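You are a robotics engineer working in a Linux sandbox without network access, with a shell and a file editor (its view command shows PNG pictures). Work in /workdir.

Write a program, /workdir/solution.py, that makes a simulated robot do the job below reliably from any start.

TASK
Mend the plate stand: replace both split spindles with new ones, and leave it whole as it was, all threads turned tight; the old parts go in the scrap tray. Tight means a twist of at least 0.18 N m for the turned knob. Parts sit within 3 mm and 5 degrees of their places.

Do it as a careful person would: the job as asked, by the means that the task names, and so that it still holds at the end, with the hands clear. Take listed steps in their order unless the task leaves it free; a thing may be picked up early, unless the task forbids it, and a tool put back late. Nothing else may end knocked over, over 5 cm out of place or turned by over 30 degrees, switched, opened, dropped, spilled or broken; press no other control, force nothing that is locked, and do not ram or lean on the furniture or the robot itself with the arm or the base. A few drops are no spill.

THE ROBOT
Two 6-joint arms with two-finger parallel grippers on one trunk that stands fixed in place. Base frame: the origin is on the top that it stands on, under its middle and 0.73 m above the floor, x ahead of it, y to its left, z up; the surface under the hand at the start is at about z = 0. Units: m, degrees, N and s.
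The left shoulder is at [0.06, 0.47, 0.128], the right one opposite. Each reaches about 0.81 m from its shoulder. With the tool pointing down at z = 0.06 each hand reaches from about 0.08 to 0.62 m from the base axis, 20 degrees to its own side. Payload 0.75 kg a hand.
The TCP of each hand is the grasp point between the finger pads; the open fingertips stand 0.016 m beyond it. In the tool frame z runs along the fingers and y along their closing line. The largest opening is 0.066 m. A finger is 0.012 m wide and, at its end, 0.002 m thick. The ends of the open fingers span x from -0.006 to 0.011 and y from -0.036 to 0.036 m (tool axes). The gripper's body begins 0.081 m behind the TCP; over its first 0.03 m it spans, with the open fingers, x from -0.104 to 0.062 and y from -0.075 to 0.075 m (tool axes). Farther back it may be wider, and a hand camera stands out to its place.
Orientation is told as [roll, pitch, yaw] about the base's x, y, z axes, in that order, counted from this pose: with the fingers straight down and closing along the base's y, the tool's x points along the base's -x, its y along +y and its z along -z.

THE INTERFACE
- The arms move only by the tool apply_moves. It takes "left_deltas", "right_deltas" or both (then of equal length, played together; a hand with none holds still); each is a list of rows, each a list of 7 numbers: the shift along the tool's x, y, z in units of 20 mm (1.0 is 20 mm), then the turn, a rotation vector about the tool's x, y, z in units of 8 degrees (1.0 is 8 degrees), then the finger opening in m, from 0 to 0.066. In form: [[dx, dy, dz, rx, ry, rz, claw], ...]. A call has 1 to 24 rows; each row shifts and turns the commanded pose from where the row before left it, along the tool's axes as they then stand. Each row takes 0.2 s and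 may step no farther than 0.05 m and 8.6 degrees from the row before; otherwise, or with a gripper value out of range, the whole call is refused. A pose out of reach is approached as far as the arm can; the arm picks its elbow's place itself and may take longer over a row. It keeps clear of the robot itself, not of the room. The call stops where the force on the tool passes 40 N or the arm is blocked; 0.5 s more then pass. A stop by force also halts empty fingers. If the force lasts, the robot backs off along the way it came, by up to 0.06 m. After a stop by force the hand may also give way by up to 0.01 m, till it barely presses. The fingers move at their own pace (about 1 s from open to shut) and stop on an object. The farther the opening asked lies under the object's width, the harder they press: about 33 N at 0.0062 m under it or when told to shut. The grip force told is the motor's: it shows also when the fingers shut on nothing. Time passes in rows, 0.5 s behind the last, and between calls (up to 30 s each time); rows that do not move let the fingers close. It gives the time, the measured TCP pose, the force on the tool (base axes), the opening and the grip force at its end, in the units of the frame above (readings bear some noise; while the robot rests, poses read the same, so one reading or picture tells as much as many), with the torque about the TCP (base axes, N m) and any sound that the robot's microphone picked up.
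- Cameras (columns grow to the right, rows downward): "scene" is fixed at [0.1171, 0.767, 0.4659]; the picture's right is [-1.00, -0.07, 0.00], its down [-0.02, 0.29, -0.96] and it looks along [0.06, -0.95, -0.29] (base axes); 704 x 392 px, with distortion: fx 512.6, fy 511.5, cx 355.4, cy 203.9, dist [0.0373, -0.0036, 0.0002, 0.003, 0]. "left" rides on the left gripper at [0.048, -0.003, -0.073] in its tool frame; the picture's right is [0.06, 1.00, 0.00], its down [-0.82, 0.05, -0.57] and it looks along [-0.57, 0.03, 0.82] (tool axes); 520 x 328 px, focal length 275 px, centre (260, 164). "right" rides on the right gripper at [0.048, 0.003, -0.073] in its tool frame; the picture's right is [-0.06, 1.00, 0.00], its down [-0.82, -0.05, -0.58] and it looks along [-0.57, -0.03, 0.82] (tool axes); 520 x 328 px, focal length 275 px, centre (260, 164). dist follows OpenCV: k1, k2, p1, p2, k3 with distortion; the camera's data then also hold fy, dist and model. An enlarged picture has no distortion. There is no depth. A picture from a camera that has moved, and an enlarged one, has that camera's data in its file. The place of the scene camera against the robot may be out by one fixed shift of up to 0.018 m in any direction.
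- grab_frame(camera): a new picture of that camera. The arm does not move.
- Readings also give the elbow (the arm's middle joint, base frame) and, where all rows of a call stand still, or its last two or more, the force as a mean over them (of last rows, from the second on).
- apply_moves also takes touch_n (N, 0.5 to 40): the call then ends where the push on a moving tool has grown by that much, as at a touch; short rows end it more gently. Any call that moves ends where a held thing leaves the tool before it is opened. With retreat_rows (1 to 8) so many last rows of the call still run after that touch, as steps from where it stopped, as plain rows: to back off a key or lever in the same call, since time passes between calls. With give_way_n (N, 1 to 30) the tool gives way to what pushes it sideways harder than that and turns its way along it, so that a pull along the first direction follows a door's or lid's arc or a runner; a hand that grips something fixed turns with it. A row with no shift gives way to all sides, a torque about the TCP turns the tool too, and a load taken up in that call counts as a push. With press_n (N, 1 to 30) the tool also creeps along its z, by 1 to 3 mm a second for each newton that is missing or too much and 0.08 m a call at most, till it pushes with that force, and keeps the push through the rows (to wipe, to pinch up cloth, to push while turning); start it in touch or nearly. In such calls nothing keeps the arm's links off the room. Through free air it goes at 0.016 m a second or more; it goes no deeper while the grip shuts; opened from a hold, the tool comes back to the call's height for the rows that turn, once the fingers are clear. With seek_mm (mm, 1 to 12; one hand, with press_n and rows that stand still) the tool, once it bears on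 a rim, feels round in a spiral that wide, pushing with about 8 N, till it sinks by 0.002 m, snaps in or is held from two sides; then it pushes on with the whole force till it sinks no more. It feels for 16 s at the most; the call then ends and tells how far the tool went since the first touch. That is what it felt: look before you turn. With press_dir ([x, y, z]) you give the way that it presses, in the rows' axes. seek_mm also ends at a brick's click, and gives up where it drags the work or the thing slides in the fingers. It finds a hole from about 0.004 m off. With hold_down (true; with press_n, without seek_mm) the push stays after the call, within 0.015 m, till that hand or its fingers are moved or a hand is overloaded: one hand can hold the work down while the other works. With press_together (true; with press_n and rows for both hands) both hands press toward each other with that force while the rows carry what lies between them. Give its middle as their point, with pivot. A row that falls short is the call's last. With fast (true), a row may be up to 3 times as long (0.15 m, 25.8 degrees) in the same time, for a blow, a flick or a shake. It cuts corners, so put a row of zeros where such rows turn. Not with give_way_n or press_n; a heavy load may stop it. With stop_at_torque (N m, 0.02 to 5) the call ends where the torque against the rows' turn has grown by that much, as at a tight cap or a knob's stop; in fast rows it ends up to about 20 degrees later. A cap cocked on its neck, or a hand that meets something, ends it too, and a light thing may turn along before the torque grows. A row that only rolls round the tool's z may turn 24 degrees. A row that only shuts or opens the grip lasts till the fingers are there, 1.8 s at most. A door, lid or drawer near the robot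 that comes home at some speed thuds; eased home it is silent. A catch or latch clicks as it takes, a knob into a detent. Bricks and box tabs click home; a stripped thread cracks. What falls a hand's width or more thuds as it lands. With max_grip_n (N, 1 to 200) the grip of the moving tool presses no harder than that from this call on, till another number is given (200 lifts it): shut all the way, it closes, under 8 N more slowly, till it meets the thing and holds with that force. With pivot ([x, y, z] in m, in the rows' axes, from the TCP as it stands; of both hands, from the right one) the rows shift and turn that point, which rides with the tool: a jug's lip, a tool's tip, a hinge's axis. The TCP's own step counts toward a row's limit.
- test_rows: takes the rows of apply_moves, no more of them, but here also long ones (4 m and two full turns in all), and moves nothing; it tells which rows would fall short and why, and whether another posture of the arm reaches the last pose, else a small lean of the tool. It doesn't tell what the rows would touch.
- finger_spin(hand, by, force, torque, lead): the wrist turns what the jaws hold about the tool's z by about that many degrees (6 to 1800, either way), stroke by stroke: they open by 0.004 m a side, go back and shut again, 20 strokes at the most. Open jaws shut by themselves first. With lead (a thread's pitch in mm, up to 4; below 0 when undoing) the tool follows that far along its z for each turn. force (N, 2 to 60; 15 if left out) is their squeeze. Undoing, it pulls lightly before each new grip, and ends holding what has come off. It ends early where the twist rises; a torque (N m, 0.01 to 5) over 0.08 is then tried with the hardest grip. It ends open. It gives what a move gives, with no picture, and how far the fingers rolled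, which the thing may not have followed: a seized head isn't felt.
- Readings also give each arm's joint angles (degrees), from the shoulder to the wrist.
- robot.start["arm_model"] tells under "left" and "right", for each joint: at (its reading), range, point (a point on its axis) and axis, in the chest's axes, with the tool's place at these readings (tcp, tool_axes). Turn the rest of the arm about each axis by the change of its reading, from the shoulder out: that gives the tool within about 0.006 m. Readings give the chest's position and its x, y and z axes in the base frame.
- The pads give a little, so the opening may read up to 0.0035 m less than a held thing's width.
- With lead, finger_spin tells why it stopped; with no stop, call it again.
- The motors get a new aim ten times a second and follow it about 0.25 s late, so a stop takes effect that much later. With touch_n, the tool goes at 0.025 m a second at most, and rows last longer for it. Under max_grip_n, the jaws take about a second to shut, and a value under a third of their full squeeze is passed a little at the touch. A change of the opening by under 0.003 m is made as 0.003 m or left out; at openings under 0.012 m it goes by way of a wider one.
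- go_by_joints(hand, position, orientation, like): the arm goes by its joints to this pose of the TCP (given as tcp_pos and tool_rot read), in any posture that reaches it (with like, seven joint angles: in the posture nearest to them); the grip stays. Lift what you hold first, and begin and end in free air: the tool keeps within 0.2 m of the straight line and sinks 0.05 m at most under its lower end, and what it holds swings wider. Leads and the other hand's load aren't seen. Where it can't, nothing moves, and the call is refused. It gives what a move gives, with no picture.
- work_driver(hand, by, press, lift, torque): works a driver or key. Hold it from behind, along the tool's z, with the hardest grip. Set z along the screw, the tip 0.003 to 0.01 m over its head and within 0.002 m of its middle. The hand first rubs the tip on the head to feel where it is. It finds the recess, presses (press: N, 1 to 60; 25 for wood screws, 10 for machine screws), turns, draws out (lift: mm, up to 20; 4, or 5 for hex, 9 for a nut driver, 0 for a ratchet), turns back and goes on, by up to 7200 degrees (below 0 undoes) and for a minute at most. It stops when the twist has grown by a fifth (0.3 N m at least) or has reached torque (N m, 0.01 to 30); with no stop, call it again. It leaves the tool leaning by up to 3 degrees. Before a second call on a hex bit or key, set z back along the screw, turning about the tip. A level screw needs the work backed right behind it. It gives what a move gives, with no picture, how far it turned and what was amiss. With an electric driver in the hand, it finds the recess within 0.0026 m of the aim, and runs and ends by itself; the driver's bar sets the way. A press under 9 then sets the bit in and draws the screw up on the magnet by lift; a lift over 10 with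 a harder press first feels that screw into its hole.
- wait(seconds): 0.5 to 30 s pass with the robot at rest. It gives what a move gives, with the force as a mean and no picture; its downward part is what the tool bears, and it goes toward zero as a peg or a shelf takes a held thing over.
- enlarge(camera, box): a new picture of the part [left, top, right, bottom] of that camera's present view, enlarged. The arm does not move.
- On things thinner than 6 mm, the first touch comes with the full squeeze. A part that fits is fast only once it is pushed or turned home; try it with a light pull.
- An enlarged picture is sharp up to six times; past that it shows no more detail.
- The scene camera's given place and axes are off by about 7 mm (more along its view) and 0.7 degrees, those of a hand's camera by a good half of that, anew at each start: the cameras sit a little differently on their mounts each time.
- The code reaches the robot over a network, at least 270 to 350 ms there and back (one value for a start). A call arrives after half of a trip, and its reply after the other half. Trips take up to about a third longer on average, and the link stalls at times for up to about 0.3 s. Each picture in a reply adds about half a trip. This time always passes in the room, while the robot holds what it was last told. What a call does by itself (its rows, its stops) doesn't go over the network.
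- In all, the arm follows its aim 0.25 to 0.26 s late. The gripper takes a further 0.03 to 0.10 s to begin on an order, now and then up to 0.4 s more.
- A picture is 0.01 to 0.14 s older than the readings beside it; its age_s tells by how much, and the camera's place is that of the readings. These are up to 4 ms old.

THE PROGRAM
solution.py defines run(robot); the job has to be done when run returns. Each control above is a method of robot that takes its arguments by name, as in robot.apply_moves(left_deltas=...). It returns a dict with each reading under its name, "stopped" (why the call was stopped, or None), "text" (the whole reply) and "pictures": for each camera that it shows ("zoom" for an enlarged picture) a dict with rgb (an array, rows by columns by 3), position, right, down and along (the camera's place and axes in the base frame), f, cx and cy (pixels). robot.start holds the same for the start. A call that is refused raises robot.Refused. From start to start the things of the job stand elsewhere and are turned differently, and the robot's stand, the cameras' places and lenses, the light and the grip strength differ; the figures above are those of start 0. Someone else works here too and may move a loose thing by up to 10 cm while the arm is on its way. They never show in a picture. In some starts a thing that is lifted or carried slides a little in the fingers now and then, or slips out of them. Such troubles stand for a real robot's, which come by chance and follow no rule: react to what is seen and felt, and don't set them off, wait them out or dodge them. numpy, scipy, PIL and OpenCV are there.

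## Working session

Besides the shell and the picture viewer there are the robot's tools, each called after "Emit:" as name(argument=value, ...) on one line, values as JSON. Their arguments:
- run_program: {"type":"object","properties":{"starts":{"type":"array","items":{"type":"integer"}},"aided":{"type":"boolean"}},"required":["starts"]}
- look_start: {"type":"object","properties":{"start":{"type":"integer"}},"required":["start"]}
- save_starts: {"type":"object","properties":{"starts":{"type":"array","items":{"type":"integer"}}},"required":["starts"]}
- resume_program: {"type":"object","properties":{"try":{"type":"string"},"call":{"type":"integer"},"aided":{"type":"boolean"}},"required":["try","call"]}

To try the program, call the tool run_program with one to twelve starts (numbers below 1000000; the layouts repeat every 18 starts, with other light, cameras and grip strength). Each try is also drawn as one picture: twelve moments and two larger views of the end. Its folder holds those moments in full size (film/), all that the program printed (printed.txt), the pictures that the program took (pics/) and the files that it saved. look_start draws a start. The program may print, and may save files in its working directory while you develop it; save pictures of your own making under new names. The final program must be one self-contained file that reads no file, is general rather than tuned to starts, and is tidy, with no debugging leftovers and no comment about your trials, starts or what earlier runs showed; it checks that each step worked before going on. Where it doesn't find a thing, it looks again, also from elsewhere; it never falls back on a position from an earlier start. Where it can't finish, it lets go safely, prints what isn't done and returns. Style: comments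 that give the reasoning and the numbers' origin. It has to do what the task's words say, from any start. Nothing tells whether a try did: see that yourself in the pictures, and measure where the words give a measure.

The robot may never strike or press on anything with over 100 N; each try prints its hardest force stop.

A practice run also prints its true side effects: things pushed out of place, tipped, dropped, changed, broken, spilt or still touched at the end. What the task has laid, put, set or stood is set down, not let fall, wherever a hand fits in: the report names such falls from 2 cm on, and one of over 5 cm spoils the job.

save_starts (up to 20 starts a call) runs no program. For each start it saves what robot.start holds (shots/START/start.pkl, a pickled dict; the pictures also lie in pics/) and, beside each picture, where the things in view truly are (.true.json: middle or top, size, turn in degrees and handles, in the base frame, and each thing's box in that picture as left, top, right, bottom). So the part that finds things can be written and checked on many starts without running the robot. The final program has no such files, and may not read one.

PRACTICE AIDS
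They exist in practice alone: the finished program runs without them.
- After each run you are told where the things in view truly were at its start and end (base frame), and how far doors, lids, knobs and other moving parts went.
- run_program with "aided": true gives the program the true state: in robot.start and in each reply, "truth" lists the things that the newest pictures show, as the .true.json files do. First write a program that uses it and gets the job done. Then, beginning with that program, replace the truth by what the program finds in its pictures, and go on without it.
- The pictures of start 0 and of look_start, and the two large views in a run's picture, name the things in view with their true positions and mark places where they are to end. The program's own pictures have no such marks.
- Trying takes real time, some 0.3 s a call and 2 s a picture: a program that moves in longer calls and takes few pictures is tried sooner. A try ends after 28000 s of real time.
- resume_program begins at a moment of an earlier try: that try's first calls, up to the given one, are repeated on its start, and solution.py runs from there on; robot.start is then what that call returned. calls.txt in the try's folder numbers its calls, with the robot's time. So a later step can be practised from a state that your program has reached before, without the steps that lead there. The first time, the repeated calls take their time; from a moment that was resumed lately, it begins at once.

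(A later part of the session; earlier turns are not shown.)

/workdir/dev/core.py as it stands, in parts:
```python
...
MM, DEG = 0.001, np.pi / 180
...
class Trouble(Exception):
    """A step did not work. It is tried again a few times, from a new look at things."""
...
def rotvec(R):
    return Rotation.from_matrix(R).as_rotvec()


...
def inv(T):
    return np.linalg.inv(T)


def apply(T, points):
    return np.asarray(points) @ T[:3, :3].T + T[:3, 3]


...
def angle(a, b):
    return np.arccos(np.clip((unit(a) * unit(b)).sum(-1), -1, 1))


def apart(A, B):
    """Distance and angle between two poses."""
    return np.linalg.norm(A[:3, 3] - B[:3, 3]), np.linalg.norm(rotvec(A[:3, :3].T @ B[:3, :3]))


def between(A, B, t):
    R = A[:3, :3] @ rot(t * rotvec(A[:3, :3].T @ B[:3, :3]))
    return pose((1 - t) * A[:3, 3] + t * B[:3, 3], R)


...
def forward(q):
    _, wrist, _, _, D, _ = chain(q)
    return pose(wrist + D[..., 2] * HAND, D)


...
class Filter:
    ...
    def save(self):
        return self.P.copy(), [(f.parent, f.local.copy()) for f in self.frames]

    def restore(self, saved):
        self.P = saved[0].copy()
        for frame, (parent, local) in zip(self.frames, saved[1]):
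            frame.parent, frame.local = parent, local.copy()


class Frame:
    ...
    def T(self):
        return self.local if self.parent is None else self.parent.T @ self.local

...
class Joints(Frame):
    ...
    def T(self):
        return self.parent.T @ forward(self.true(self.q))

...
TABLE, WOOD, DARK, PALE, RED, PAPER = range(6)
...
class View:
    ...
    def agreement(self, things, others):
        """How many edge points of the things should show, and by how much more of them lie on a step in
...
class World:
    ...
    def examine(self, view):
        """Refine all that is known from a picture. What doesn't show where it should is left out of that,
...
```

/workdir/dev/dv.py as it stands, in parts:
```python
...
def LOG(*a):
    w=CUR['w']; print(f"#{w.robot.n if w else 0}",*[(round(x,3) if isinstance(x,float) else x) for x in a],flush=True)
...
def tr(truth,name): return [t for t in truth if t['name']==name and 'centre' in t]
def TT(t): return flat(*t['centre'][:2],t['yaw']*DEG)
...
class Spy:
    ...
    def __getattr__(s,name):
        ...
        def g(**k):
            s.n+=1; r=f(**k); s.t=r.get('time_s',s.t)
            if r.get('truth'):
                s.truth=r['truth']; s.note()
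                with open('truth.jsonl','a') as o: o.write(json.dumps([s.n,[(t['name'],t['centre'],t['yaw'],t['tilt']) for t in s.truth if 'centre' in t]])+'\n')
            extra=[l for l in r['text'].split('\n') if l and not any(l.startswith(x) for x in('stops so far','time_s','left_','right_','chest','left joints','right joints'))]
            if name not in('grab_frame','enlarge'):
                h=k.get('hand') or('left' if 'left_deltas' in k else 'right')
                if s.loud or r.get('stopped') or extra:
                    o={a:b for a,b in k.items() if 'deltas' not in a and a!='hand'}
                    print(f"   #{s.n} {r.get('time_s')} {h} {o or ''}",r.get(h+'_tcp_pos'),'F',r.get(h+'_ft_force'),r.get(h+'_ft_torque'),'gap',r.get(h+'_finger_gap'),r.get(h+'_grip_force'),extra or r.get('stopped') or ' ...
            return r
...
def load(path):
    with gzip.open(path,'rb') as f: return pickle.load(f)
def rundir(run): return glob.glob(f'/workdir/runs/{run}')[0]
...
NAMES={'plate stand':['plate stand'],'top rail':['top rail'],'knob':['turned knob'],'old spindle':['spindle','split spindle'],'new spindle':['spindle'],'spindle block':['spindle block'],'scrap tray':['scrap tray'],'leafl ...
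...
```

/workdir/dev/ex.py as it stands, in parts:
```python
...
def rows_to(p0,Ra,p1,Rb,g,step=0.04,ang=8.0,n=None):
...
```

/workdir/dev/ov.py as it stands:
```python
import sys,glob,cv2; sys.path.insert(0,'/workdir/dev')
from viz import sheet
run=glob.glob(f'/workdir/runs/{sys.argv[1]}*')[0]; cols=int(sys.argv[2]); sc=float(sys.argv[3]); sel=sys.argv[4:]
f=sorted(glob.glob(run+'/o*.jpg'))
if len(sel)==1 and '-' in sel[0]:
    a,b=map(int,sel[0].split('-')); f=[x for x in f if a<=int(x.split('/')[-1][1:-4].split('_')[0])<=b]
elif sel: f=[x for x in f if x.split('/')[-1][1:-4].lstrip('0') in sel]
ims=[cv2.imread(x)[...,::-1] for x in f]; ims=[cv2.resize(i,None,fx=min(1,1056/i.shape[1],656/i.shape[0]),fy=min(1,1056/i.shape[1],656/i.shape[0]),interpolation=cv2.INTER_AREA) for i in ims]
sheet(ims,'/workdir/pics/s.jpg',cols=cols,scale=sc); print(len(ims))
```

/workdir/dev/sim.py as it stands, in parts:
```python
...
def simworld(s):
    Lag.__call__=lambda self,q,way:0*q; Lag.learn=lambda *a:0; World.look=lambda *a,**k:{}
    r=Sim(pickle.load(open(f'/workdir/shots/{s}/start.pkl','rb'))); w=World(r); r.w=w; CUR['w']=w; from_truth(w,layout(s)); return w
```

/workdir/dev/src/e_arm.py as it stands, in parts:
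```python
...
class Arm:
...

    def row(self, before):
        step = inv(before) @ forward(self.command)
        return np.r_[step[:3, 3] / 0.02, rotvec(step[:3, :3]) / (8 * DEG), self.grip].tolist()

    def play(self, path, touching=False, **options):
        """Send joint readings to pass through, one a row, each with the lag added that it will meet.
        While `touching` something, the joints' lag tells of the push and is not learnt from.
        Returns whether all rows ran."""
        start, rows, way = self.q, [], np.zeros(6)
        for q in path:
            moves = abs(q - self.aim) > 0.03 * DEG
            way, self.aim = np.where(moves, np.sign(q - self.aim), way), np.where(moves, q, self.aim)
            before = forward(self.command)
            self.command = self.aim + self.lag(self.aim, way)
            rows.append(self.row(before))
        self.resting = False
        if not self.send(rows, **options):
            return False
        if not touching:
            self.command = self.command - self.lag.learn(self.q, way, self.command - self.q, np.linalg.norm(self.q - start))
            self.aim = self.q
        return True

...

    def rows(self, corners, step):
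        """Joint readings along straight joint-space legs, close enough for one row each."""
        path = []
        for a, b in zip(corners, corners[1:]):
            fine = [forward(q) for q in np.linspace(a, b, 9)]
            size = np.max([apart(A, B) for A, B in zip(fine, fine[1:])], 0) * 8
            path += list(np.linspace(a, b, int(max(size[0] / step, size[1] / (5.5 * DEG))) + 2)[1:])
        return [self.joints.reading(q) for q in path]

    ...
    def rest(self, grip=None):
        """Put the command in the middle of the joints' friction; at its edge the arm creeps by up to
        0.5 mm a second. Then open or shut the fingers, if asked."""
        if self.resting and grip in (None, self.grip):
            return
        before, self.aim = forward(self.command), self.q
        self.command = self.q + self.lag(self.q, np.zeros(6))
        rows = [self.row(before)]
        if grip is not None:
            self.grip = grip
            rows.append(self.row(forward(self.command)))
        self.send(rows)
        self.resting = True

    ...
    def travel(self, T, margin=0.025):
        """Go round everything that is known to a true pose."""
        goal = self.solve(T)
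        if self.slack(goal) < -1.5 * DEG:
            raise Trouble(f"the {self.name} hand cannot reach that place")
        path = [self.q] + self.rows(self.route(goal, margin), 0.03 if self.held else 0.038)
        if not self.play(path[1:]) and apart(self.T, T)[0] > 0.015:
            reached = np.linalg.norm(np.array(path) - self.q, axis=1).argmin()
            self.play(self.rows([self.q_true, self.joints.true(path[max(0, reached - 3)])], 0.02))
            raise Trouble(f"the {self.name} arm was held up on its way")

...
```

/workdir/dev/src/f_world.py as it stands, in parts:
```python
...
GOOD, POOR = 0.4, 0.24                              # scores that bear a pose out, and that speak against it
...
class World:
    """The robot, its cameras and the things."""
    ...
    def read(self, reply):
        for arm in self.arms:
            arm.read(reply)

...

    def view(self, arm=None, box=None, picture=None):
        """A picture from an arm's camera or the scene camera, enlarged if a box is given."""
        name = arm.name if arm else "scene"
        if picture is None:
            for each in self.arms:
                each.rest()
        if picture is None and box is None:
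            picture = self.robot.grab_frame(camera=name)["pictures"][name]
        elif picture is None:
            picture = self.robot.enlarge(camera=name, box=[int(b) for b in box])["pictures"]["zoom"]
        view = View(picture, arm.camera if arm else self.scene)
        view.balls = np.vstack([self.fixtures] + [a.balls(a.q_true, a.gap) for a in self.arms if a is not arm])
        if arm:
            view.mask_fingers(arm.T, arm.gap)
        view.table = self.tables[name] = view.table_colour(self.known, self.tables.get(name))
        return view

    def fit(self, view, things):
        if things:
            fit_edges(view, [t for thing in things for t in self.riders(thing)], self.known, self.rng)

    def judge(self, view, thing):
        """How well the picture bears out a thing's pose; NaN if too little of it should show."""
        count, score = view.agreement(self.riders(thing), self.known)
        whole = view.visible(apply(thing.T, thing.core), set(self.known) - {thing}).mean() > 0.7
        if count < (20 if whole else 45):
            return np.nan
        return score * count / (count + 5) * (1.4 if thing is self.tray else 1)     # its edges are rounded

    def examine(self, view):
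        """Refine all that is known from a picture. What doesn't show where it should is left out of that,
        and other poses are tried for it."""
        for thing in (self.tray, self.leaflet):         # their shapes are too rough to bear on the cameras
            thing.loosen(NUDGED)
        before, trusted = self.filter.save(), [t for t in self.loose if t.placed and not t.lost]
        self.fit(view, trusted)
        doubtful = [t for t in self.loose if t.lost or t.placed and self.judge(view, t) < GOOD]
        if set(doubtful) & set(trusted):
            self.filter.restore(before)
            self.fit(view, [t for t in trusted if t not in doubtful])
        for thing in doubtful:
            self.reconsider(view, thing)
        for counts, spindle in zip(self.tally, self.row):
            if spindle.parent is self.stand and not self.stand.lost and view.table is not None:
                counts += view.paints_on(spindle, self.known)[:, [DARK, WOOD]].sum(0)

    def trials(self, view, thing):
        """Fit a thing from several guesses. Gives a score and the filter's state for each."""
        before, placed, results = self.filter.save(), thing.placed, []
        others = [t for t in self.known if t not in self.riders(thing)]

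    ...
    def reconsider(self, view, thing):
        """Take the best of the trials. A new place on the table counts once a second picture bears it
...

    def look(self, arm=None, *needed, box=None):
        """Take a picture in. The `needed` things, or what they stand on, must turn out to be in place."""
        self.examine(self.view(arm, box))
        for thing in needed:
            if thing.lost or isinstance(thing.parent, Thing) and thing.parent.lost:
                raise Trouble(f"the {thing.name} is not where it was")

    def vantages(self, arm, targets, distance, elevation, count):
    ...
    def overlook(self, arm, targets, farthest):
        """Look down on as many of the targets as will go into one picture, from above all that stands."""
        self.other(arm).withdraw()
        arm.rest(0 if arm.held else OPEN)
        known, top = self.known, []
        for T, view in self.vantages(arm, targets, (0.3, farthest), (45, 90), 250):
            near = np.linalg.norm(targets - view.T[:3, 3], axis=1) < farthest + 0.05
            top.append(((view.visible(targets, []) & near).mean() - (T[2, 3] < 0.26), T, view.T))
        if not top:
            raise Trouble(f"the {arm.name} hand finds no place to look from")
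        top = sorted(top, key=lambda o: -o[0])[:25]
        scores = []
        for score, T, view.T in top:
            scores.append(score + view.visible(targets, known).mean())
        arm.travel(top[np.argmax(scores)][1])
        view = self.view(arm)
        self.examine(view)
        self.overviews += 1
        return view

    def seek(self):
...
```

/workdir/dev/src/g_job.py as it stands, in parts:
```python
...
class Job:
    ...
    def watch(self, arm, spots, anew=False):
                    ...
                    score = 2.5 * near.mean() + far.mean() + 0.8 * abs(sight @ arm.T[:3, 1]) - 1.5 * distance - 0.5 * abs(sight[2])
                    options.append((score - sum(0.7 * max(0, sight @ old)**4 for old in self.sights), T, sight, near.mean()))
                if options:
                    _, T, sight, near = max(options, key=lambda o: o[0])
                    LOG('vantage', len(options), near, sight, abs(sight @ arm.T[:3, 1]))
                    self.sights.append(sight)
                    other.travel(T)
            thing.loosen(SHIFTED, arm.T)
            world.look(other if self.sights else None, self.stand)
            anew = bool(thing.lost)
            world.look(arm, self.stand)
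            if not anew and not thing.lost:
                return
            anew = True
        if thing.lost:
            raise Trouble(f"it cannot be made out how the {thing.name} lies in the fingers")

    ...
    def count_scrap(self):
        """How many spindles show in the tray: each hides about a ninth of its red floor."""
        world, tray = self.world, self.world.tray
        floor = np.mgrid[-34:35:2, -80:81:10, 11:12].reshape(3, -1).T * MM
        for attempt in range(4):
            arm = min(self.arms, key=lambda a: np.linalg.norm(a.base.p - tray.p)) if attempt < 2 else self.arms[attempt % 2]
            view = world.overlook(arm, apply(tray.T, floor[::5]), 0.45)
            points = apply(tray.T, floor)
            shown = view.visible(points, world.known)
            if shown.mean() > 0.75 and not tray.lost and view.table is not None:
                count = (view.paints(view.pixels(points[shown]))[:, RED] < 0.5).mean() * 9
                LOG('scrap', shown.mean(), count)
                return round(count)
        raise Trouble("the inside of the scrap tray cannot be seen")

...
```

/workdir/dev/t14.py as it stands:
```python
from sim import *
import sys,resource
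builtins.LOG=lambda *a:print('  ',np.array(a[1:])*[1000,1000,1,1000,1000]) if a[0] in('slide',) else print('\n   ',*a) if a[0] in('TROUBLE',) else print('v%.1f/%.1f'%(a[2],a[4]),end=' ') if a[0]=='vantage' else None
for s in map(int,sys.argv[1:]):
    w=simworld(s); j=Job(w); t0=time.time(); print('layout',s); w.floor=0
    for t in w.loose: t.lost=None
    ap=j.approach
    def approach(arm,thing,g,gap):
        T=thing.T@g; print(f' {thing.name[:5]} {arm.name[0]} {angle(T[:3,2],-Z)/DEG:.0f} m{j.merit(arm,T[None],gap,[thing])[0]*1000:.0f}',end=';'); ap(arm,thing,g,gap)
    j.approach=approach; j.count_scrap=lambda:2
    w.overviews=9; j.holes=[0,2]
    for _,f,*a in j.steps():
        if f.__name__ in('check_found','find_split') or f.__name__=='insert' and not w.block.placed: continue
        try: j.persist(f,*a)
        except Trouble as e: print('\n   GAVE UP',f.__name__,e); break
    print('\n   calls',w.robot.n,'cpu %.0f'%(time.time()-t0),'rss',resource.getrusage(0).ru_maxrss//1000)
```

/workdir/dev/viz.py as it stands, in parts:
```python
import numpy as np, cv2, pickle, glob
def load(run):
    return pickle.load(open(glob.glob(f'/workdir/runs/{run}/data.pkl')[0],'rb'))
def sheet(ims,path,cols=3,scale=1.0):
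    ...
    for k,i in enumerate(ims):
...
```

View /workdir/pics/s.jpg

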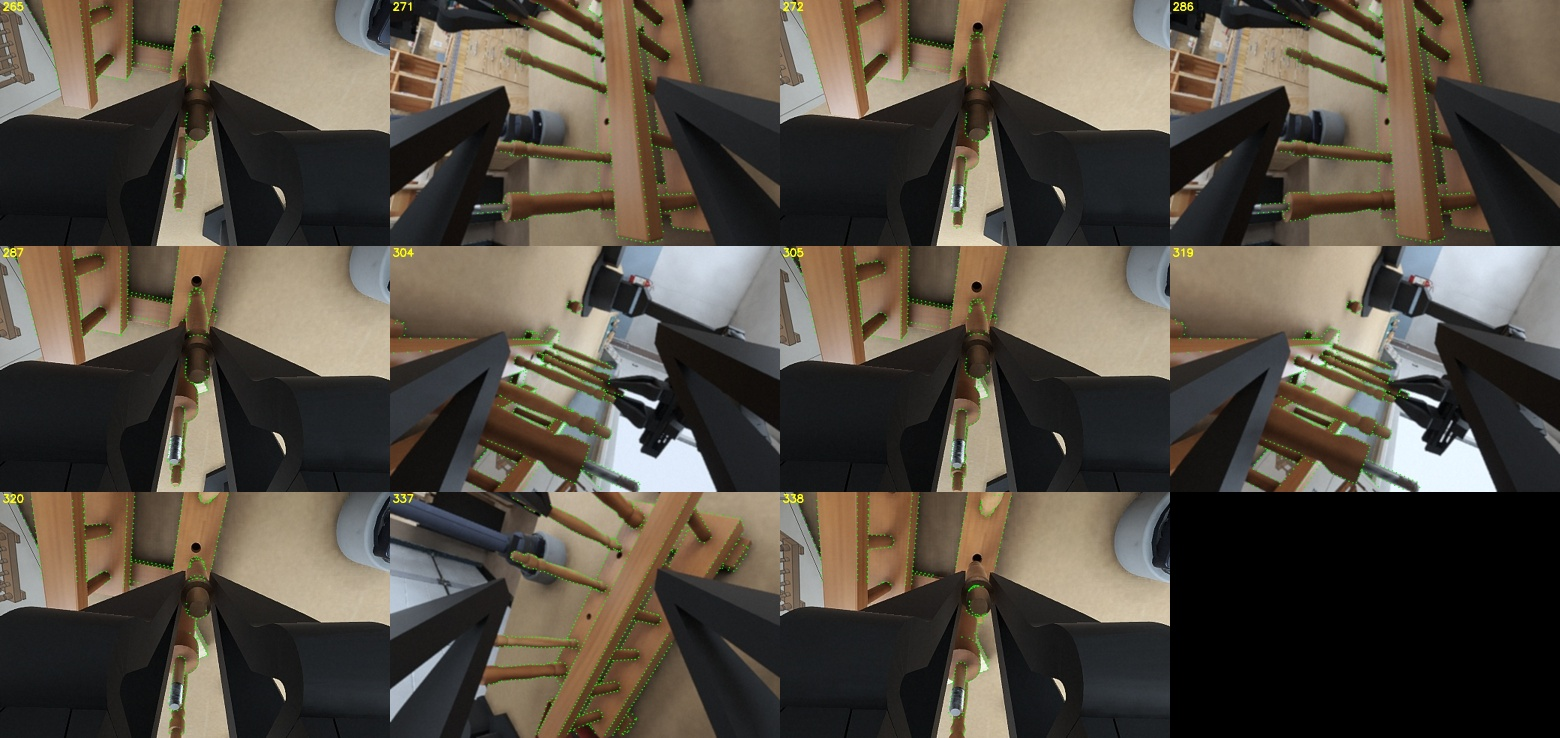

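```bash
cd /workdir; python3 dev/ov.py 042_start301 2 1 265 271 272 286; cd dev; export OPENBLAS_NUM_THREADS=1; cat > t40.py <<'EOF'
from dv import *
import sys
builtins.LOG=lambda *a:print('    ',*a)
d=rundir(sys.argv[1]); a,b=map(int,sys.argv[2].split('-'))
def err(w,t,truth):
    c=[x for n in NAMES[t.name] for x in tr(truth,n)]; st=tr(truth,'plate stand')
    if not c or not st: return ''
    S=TT(st[0]); loc=apply(inv(w.stand.T),t.middle)
    x=min(c,key=lambda x:np.linalg.norm(loc-apply(inv(S),x['centre'])))
    return f"{(loc-apply(inv(S),x['centre']))*1000} tilt {angle(t.T[:3,2],Z)/DEG:.1f}/{x['tilt']}"
for f in sorted(glob.glob(d+'/v*.gz')):
    n=int(f[-7:-3])
    if a<=n<=b:
        w,n,m=load(f); v=m['view']; h=[x for x in w.arms if x.held]
        if not h: continue
        t=h[0].held; e0=err(w,t,m['truth']); w.examine(v)
        print(n,'own ' if v.camera is h[0].camera else 'side',e0,'->',err(w,t,m['truth']),'%d %.2f'%v.agreement([t],w.known))
EOF
python3 t40.py 042_start301 255-421
```

```text
4
     reconsider new spindle False [0.33 0.35 0.34] 0.005859673830845853
265 own  [0.18 0.24 0.36] tilt 0.1/0 -> [3.64 0.87 1.7 ] tilt 2.0/0 98 0.34
271 side [3.24 0.74 1.66] tilt 0.5/2 -> [0.02 0.17 0.29] tilt 3.1/2 87 0.78
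     reconsider new spindle False [0.44 0.35 0.38] 0.0063605340801156105
272 own  [0.02 0.17 0.29] tilt 3.1/2 -> [2.98 0.37 5.41] tilt 3.6/2 89 0.47
286 side [6.47 1.28 5.23] tilt 0.1/3 -> [1.75 1.39 1.55] tilt 3.2/3 89 0.76
287 own  [1.75 1.39 1.55] tilt 3.2/3 -> [1.18 0.55 1.31] tilt 3.1/3 91 0.43
304 side [5.09 1.09 0.79] tilt 1.0/6 -> [ 0.44 -0.42  0.05] tilt 5.2/6 85 0.46
305 own  [ 0.44 -0.42  0.05] tilt 5.2/6 -> [ 1.14 -0.13  0.07] tilt 5.5/6 71 0.51
319 side [4.54 1.05 0.06] tilt 0.3/6 -> [-0.53 -0.07 -0.01] tilt 5.0/6 87 0.48
     reconsider new spindle False [0.25 0.29 0.27] 0.0011156186883910452
320 own  [-0.53 -0.07 -0.01] tilt 5.0/6 -> [ 0.11  0.01 -0.11] tilt 5.6/6 64 0.27
337 side [ 2.29 -0.05 -0.47] tilt 0.4/3 -> [ 0.29 -0.09 -1.11] tilt 2.9/3 84 0.71
     reconsider new spindle False [0.56 0.37 0.25] 0.0244295904918677
338 own  [ 0.29 -0.09 -1.11] tilt 2.9/3 -> [-11.73  -3.09  -1.48] tilt 12.4/3 54 0.61
345 own  [-12.09  -0.06  -4.43] tilt 0.1/10 -> [-12.18  -0.04  -4.81] tilt 0.5/10 50 0.55
     reconsider new spindle False [0.61 0.61 0.45] 0.023737367503568432
351 side [-11.8    1.06  -4.79] tilt 0.1/10 -> [-0.34 -1.35 -0.68] tilt 9.0/10 68 0.66
     reconsider new spindle False [0.51 0.35 0.34] 0.02279292900380478
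352 own  [-0.34 -1.35 -0.68] tilt 9.0/10 -> [-11.42   0.04  -4.27] tilt 0.6/10 54 0.56
     reconsider new spindle False [0.63 0.65 0.62] 0.019284147020867542
357 side [-9.72 -0.27 -4.1 ] tilt 0.4/9 -> [-0.6  -2.76 -2.04] tilt 7.7/9 68 0.68
     reconsider new spindle False [0.57 0.4  0.27] 0.02034080954628848
358 own  [-0.6  -2.76 -2.04] tilt 7.7/9 -> [-10.15   0.11  -5.77] tilt 0.8/9 53 0.63
     reconsider new spindle False [0.67 0.54 0.58] 0.018985390825006707
361 side [-10.32   0.37  -6.12] tilt 0.9/9 -> [-2.22 -4.35 -2.79] tilt 7.7/9 65 0.72
     reconsider new spindle False [0.46 0.25 0.17] 0.016705813897143255
362 own  [-3.21 -4.49 -2.79] tilt 7.7/10 -> [-10.34  -1.14  -5.9 ] tilt 1.2/10 51 0.50
     reconsider new spindle False [0.62 0.52 0.51] 0.01826146944733137
370 side [-9.67 -1.21 -5.83] tilt 0.8/9 -> [-1.57 -3.68 -1.86] tilt 7.8/9 68 0.67
     reconsider new spindle False [0.53 0.4  0.4 ] 0.018620579773723764
371 own  [-1.57 -3.68 -1.86] tilt 7.8/9 -> [-9.79 -0.74 -5.83] tilt 1.0/9 53 0.58
     reconsider new spindle False [0.65 0.64 0.56] 0.01816674636782812
379 side [-9.5  -0.11 -5.69] tilt 0.5/9 -> [-1.4  -3.07 -2.41] tilt 7.5/9 66 0.70
     reconsider new spindle False [0.54 0.38 0.22] 0.01726343889369014
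380 own  [-3.38 -3.34 -2.41] tilt 7.5/9 -> [-10.     0.25  -6.95] tilt 1.0/9 55 0.59
     reconsider new spindle False [0.48 0.5  0.45] 0.0206900970277351
388 side [-9.94  0.13 -7.14] tilt 0.5/9 -> [-0.22 -1.84 -9.87] tilt 8.8/9 63 0.52
     reconsider new spindle False [0.44 0.26 0.31] 0.007106564474932662
389 own  [ 0.91 -2.69 -9.87] tilt 8.8/9 -> [ 1.31  0.06 -4.14] tilt 9.4/9 62 0.48
397 side [-3.53  0.36 -3.63] tilt 0.5/3 -> [ 0.79 -0.3  -4.47] tilt 3.0/3 66 0.53
     reconsider new spindle False [0.35 0.3  0.11] 0.006723514056317651
398 own  [ 0.79 -0.3  -4.47] tilt 3.0/3 -> [ 1.17 -0.29  2.29] tilt 3.4/3 66 0.37
406 side [ 1.32 -0.24  2.11] tilt 0.2/1 -> [ 1.02 -0.31  0.75] tilt 0.3/1 68 0.67
     reconsider new spindle False [0.33 0.37 0.35] 0.0012109982708401795
407 own  [ 1.02 -0.31  0.75] tilt 0.3/1 -> [ 1.1  -0.21  1.11] tilt 0.6/1 68 0.35
410 side [ 1.12 -0.09  1.43] tilt 0.4/0 -> [ 0.82 -0.13  1.09] tilt 0.2/0 62 0.66
     reconsider new spindle False [0.3  0.33 0.31] 0.0005821488654985003
411 own  [ 0.82 -0.13  1.09] tilt 0.2/0 -> [ 1.01 -0.04  1.47] tilt 0.2/0 72 0.32
414 side [ 0.82 -0.13  1.28] tilt 0.2/0 -> [ 0.38 -0.3   0.19] tilt 0.6/0 61 0.66
     reconsider new spindle False [0.37 0.35 0.27] 0.0025371787102533346
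415 own  [ 0.38 -0.3   0.19] tilt 0.6/0 -> [ 1.   -0.31  2.15] tilt 0.3/0 69 0.39
418 side [2.48 0.75 1.91] tilt 0.6/0 -> [1.48 0.55 0.52] tilt 0.6/0 59 0.64
     reconsider new spindle False [0.32 0.35 0.34] 0.0008335254851666958
419 own  [1.48 0.55 0.52] tilt 0.6/0 -> [1.49 0.48 0.96] tilt 0.2/0 66 0.34
```

View /workdir/pics/s.jpg

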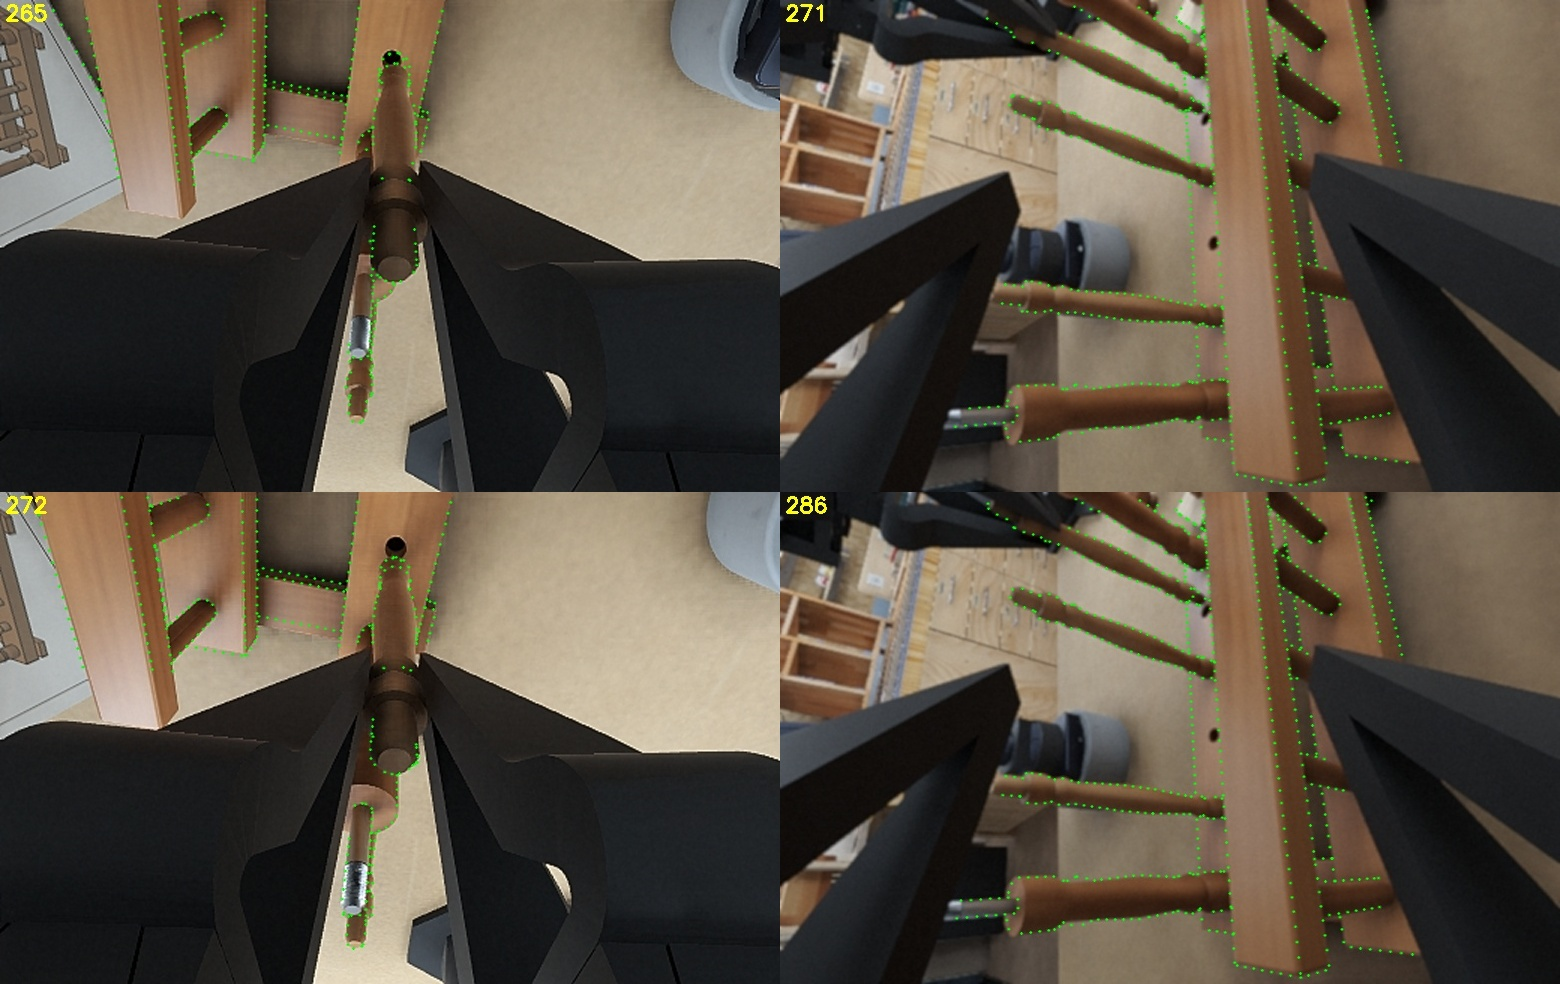

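```bash
cd /workdir; python3 - <<'EOF'
p='dev/src/f_world.py'; s=open(p).read()
s=s.replace('''        for thing in doubtful:
            self.reconsider(view, thing)
''','''        for thing in doubtful:
            if thing.parent and thing.parent is view.camera.parent:
                # A hand's own camera sees what it holds end-on, where a wrong guess may fit best.
                before = self.filter.save()
                self.fit(view, [thing])
                if self.judge(view, thing) < POOR:
                    self.filter.restore(before)
            else:
                self.reconsider(view, thing)
''')
s=s.replace('''    def look(self, arm=None, *needed, box=None):
        """Take a picture in. The `needed` things, or what they stand on, must turn out to be in place."""
        self.examine(self.view(arm, box))
        for thing in needed:
            if thing.lost or isinstance(thing.parent, Thing) and thing.parent.lost:
                raise Trouble(f"the {thing.name} is not where it was")
''','''    def look(self, arm=None, *needed):
        """Take a picture in. The `needed` things, or what they stand on, must turn out to be in place."""
        view = self.view(arm)
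        self.examine(view)
        for thing in needed:
            if thing.lost or isinstance(thing.parent, Thing) and thing.parent.lost:
                raise Trouble(f"the {thing.name} is not where it was")
        return view
''')
s=s.replace('''        view = self.view(arm)
        self.examine(view)
        self.overviews += 1
        return view
''','''        self.overviews += 1
        return self.look(arm)
''')
s=s.replace('''    def view(self, arm=None, box=None, picture=None):
        """A picture from an arm's camera or the scene camera, enlarged if a box is given."""
        name = arm.name if arm else "scene"
        if picture is None:
            for each in self.arms:
                each.rest()
        if picture is None and box is None:
            picture = self.robot.grab_frame(camera=name)["pictures"][name]
        elif picture is None:
            picture = self.robot.enlarge(camera=name, box=[int(b) for b in box])["pictures"]["zoom"]
''','''    def view(self, arm=None, picture=None):
        """A picture from an arm's camera or else the scene camera, taken with both arms at rest."""
        name = arm.name if arm else "scene"
        if picture is None:
            for each in self.arms:
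                each.rest()
            picture = self.robot.grab_frame(camera=name)["pictures"][name]
''')
open(p,'w').write(s)

p='dev/src/e_arm.py'; s=open(p).read()
s=s.replace('''    def row(self, before):
        step = inv(before) @ forward(self.command)
        return np.r_[step[:3, 3] / 0.02, rotvec(step[:3, :3]) / (8 * DEG), self.grip].tolist()
''','''    def rows_to(self, command):
        """The rows that take the command to new joint angles: one, unless that would pass a row's limits."""
        A, B, self.command = forward(self.command), forward(command), command
        count = int(np.max(np.divide(apart(A, B), (0.048, 8.4 * DEG)))) + 1
        poses = np.array([between(A, B, k / count) for k in range(count + 1)])
        return [np.r_[step[:3, 3] / 0.02, rotvec(step[:3, :3]) / (8 * DEG), self.grip].tolist()
                for step in inv(poses[:-1]) @ poses[1:]]
''')
s=s.replace('''            before = forward(self.command)
            self.command = self.aim + self.lag(self.aim, way)
            rows.append(self.row(before))
''','''            rows += self.rows_to(self.aim + self.lag(self.aim, way))
''')
s=s.replace('''        before, self.aim = forward(self.command), self.q
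        self.command = self.q + self.lag(self.q, np.zeros(6))
        rows = [self.row(before)]
        if grip is not None:
            self.grip = grip
            rows.append(self.row(forward(self.command)))
''','''        self.aim, rows = self.q, self.rows_to(self.q + self.lag(self.q, np.zeros(6)))
        if grip is not None:
            self.grip = grip
            rows.append([0, 0, 0, 0, 0, 0, grip])
''')
s=s.replace("def rows(self, corners, step):","def legs(self, corners, step):").replace("self.rows(","self.legs(")
open(p,'w').write(s)

p='dev/src/g_job.py'; s=open(p).read()
s=s.replace('''            world.look(other if self.sights else None, self.stand)
            anew = bool(thing.lost)
            world.look(arm, self.stand)
            if not anew and not thing.lost:
                return
            anew = True
''','''            score = world.judge(world.look(other if self.sights else None, self.stand), thing)
            LOG('side', score)
            world.look(arm, self.stand)
            if score > GOOD:
                return
            anew = True
''')
s=s.replace("each hides about a ninth of its red floor","each hides 13 mm of the 70 mm of its red floor")
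s=s.replace("[:, RED] < 0.5).mean() * 9","[:, RED] < 0.5).mean() * 70 / 13")
open(p,'w').write(s)

p='dev/dv.py'; s=open(p).read()
s=s.replace("s.n+=1; r=f(**k); s.t","r=f(**k); s.n+=1; s.t")
open(p,'w').write(s)
p='dev/sim.py'; s=open(p).read()
s=s.replace("World.look=lambda *a,**k:{}","World.look=lambda *a,**k:{}; World.judge=lambda *a:1")
open(p,'w').write(s)
EOF
python3 dev/build.py; cd dev; export OPENBLAS_NUM_THREADS=1; python3 t14.py 1 | cut -c1-200; python3 t40.py 042_start301 255-338 | cut -c1-120;  python3 t40.py 042_start302 1-999 | cut -c1-120
```

```text
layout 1
   [ 34.44   8.05 -19.06  79.84  79.84]
 plate l 0 m14; knob l 0 m12; knob r 0 m14; top r r 0 m14; old s r 15 m14; old s r 35 m14; new s l 25 m14;v1.0/0.6  new s l 5 m14;v1.0/0.8  top r r 0 m13;v1.0/1.0  knob l 0 m14;v1.0/0.4  knob r 0 m14;
   calls 408 cpu 24 rss 120
265 own  [0.18 0.24 0.36] tilt 0.1/0 -> [3.64 0.87 1.7 ] tilt 2.0/0 98 0.34
271 side [3.24 0.74 1.66] tilt 0.5/2 -> [0.02 0.17 0.29] tilt 3.1/2 87 0.78
272 own  [0.02 0.17 0.29] tilt 3.1/2 -> [0.13 0.38 0.99] tilt 2.8/2 98 0.36
286 side [6.47 1.28 5.23] tilt 0.1/3 -> [1.75 1.39 1.55] tilt 3.2/3 89 0.76
287 own  [1.75 1.39 1.55] tilt 3.2/3 -> [1.18 0.55 1.31] tilt 3.1/3 91 0.43
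304 side [5.09 1.09 0.79] tilt 1.0/6 -> [ 0.44 -0.42  0.05] tilt 5.2/6 85 0.46
305 own  [ 0.44 -0.42  0.05] tilt 5.2/6 -> [ 1.14 -0.13  0.07] tilt 5.5/6 71 0.51
319 side [4.54 1.05 0.06] tilt 0.3/6 -> [-0.53 -0.07 -0.01] tilt 5.0/6 87 0.48
320 own  [-0.53 -0.07 -0.01] tilt 5.0/6 -> [ 0.11  0.01 -0.11] tilt 5.6/6 64 0.27
337 side [ 2.29 -0.05 -0.47] tilt 0.4/3 -> [ 0.29 -0.09 -1.11] tilt 2.9/3 84 0.71
338 own  [ 0.29 -0.09 -1.11] tilt 2.9/3 -> [ 0.31  0.35 -0.48] tilt 2.7/3 62 0.27
121 own  [ 0.37 -0.76 -1.51] tilt 0.2/2 -> [-0.43 -0.52  0.74] tilt 1.6/2 78 0.65
126 own  [2.25 1.24 0.93] tilt 0.3/1 -> [2.23 1.23 0.96] tilt 0.7/1 77 0.75
203 own  [ 0.15 -0.49 -0.15] tilt 0.2/2 -> [-0.24 -0.76  0.23] tilt 0.9/2 73 0.59
     reconsider plate stand False [0.39 0.44 0.4  0.09 0.02 0.02] 0.0016046029152240028
208 own  [ 1.1  -1.02  0.74] tilt 0.3/2 -> [ 1.25 -0.21  1.07] tilt 0.4/2 72 0.62
230 own  [-0.1   1.75 -0.44] tilt 0.2/0 -> [-0.28  1.17 -1.1 ] tilt 1.2/0 129 0.72
253 own  [ 2.1  -0.76 -0.29] tilt 77.1/78 -> [ 2.37  1.29 -3.74] tilt 72.7/78 99 0.30
276 own  [-0.01 -0.03  0.19] tilt 77.0/77 -> [-0.83  1.32  2.91] tilt 77.2/77 98 0.35
302 own  [-0.99 -1.34  0.89] tilt 0.4/0 -> [ 0.26 -0.3   1.34] tilt 0.8/0 80 0.40
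     reconsider top rail False [0.36 0.39 0.35 0.11 0.04] 2.7694391289713975e-06
308 side [ 0.5  -0.77  0.91] tilt 0.5/1 -> [ 0.   -1.01  0.05] tilt 1.2/1 81 0.55
309 own  [ 0.   -1.01  0.05] tilt 1.2/1 -> [ 0.05 -0.83  0.1 ] tilt 1.2/1 76 0.21
     reconsider top rail False [0.35 0.38 0.37 0.06 0.02 0.01] 5.4297260641493975e-06
318 side [ 0.06 -0.35  1.53] tilt 0.1/1 -> [-0.17 -0.15  0.69] tilt 0.5/1 76 0.55
319 own  [-0.17 -0.15  0.69] tilt 0.5/1 -> [-0.09 -0.37  0.86] tilt 0.5/1 78 0.28
     reconsider top rail False [0.36 0.4  0.39 0.09 0.09 0.03] 4.142408653680048e-06
322 side [1.05 0.28 1.89] tilt 0.3/0 -> [-0.55 -0.13  0.63] tilt 0.8/0 71 0.53
323 own  [-0.55 -0.13  0.63] tilt 0.8/0 -> [-0.38 -0.2   0.79] tilt 0.7/0 75 0.27
344 own  [-0.76 -0.12  0.11] tilt 0.2/0 -> [-1.06 -0.49  1.19] tilt 0.9/0 103 0.55
     reconsider top rail False [0.41 0.41 0.39] 3.652445854199531e-05
350 side [-1.   -0.5   1.26] tilt 0.1/1 -> [-0.48 -0.27  0.64] tilt 0.9/1 62 0.49
     reconsider scrap tray False [0.29 0.2  0.18 0.09] 0.0017250872847518516
351 own  [-0.48 -0.27  0.64] tilt 0.9/1 -> [-0.66 -0.53  0.44] tilt 0.7/1 105 0.48
363 side [-0.87 -0.88  1.19] tilt 0.3/0 -> [-0.34 -0.7   0.77] tilt 0.3/0 56 0.49
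364 own  [-0.34 -0.7   0.77] tilt 0.3/0 -> [-0.59 -0.69  0.6 ] tilt 0.2/0 105 0.45
     reconsider top rail False [0.4  0.38 0.38 0.08 0.05 0.01] 2.292276675175917e-05
367 side [-0.67 -0.28  0.69] tilt 0.2/1 -> [-0.42 -0.22  0.56] tilt 0.4/1 54 0.45
368 own  [-0.42 -0.22  0.56] tilt 0.4/1 -> [-0.61 -0.51  0.61] tilt 0.3/1 103 0.45
390 own  [-0.45 -0.71  0.22] tilt 0.4/0 -> [-0.4   0.33  0.24] tilt 1.0/0 124 0.77
395 side [-0.05  0.28  0.47] tilt 0.7/1 -> [-0.28 -0.15  0.44] tilt 1.5/1 212 0.51
396 own  [-0.28 -0.15 -0.56] tilt 1.5/1 -> [-0.24 -0.2  -0.56] tilt 1.5/1 123 0.75
402 side [-1.12 -0.46 -0.05] tilt 0.2/1 -> [-0.91 -0.63  0.26] tilt 0.1/1 205 0.53
403 own  [-0.91 -0.63  0.26] tilt 0.1/1 -> [-0.91 -0.66  0.23] tilt 0.1/1 123 0.71
406 side [-0.34 -1.04 -0.28] tilt 0.1/1 -> [-0.36 -1.26 -0.35] tilt 0.1/1 196 0.54
407 own  [-0.36 -1.26 -0.35] tilt 0.1/1 -> [-0.35 -1.19 -0.34] tilt 0.0/1 123 0.73
410 side [-0.54 -1.48  0.27] tilt 0.3/1 -> [-0.58 -1.65  0.17] tilt 0.3/1 186 0.55
411 own  [-0.58 -1.65  0.17] tilt 0.3/1 -> [-0.59 -1.53  0.24] tilt 0.3/1 122 0.73
414 side [-0.71 -0.95 -0.02] tilt 0.1/1 -> [-1.16 -1.27 -0.24] tilt 0.1/1 156 0.59
415 own  [-1.16 -1.27 -0.24] tilt 0.1/1 -> [-1.1  -1.28 -0.17] tilt 0.1/1 122 0.72
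418 side [-0.85 -0.58 -0.5 ] tilt 0.0/1 -> [-0.73 -0.56 -0.46] tilt 0.3/1 146 0.58
419 own  [-0.73 -0.56 -0.46] tilt 0.3/1 -> [-0.72 -0.46 -0.38] tilt 0.3/1 122 0.75
438 own  [ 0.18 -0.78  0.17] tilt 0.1/0 -> [-0.97 -0.71  1.4 ] tilt 0.5/0 79 0.66
443 side [-1.11 -0.5   0.82] tilt 0.3/0 -> [-1.55 -0.56  0.35] tilt 0.5/0 32 0.72
444 own  [-1.55 -0.56  0.35] tilt 0.5/0 -> [-1.74 -0.85  0.46] tilt 0.5/0 79 0.63
456 side [-1.4  -0.59  1.22] tilt 0.2/0 -> [-1.48 -0.79  1.13] tilt 0.6/0 33 0.56
457 own  [-1.48 -0.79  0.13] tilt 0.6/0 -> [-1.71 -1.1   0.2 ] tilt 0.7/0 78 0.49
552 own  [ 1.57 -0.25 -0.45] tilt 0.2/0 -> [ 0.89 -0.62  0.2 ] tilt 1.1/0 73 0.62
559 side [ 0.84 -0.55  0.87] tilt 0.5/1 -> [ 0.61 -0.34  0.75] tilt 0.4/1 34 0.81
560 own  [ 0.61 -0.34  0.75] tilt 0.4/1 -> [ 1.06 -0.56  0.91] tilt 0.2/1 74 0.57
572 side [0.68 1.72 0.98] tilt 0.1/0 -> [0.44 1.31 0.85] tilt 0.1/0 33 0.72
573 own  [0.44 1.31 0.85] tilt 0.1/0 -> [0.57 0.89 1.01] tilt 0.8/0 73 0.60
```

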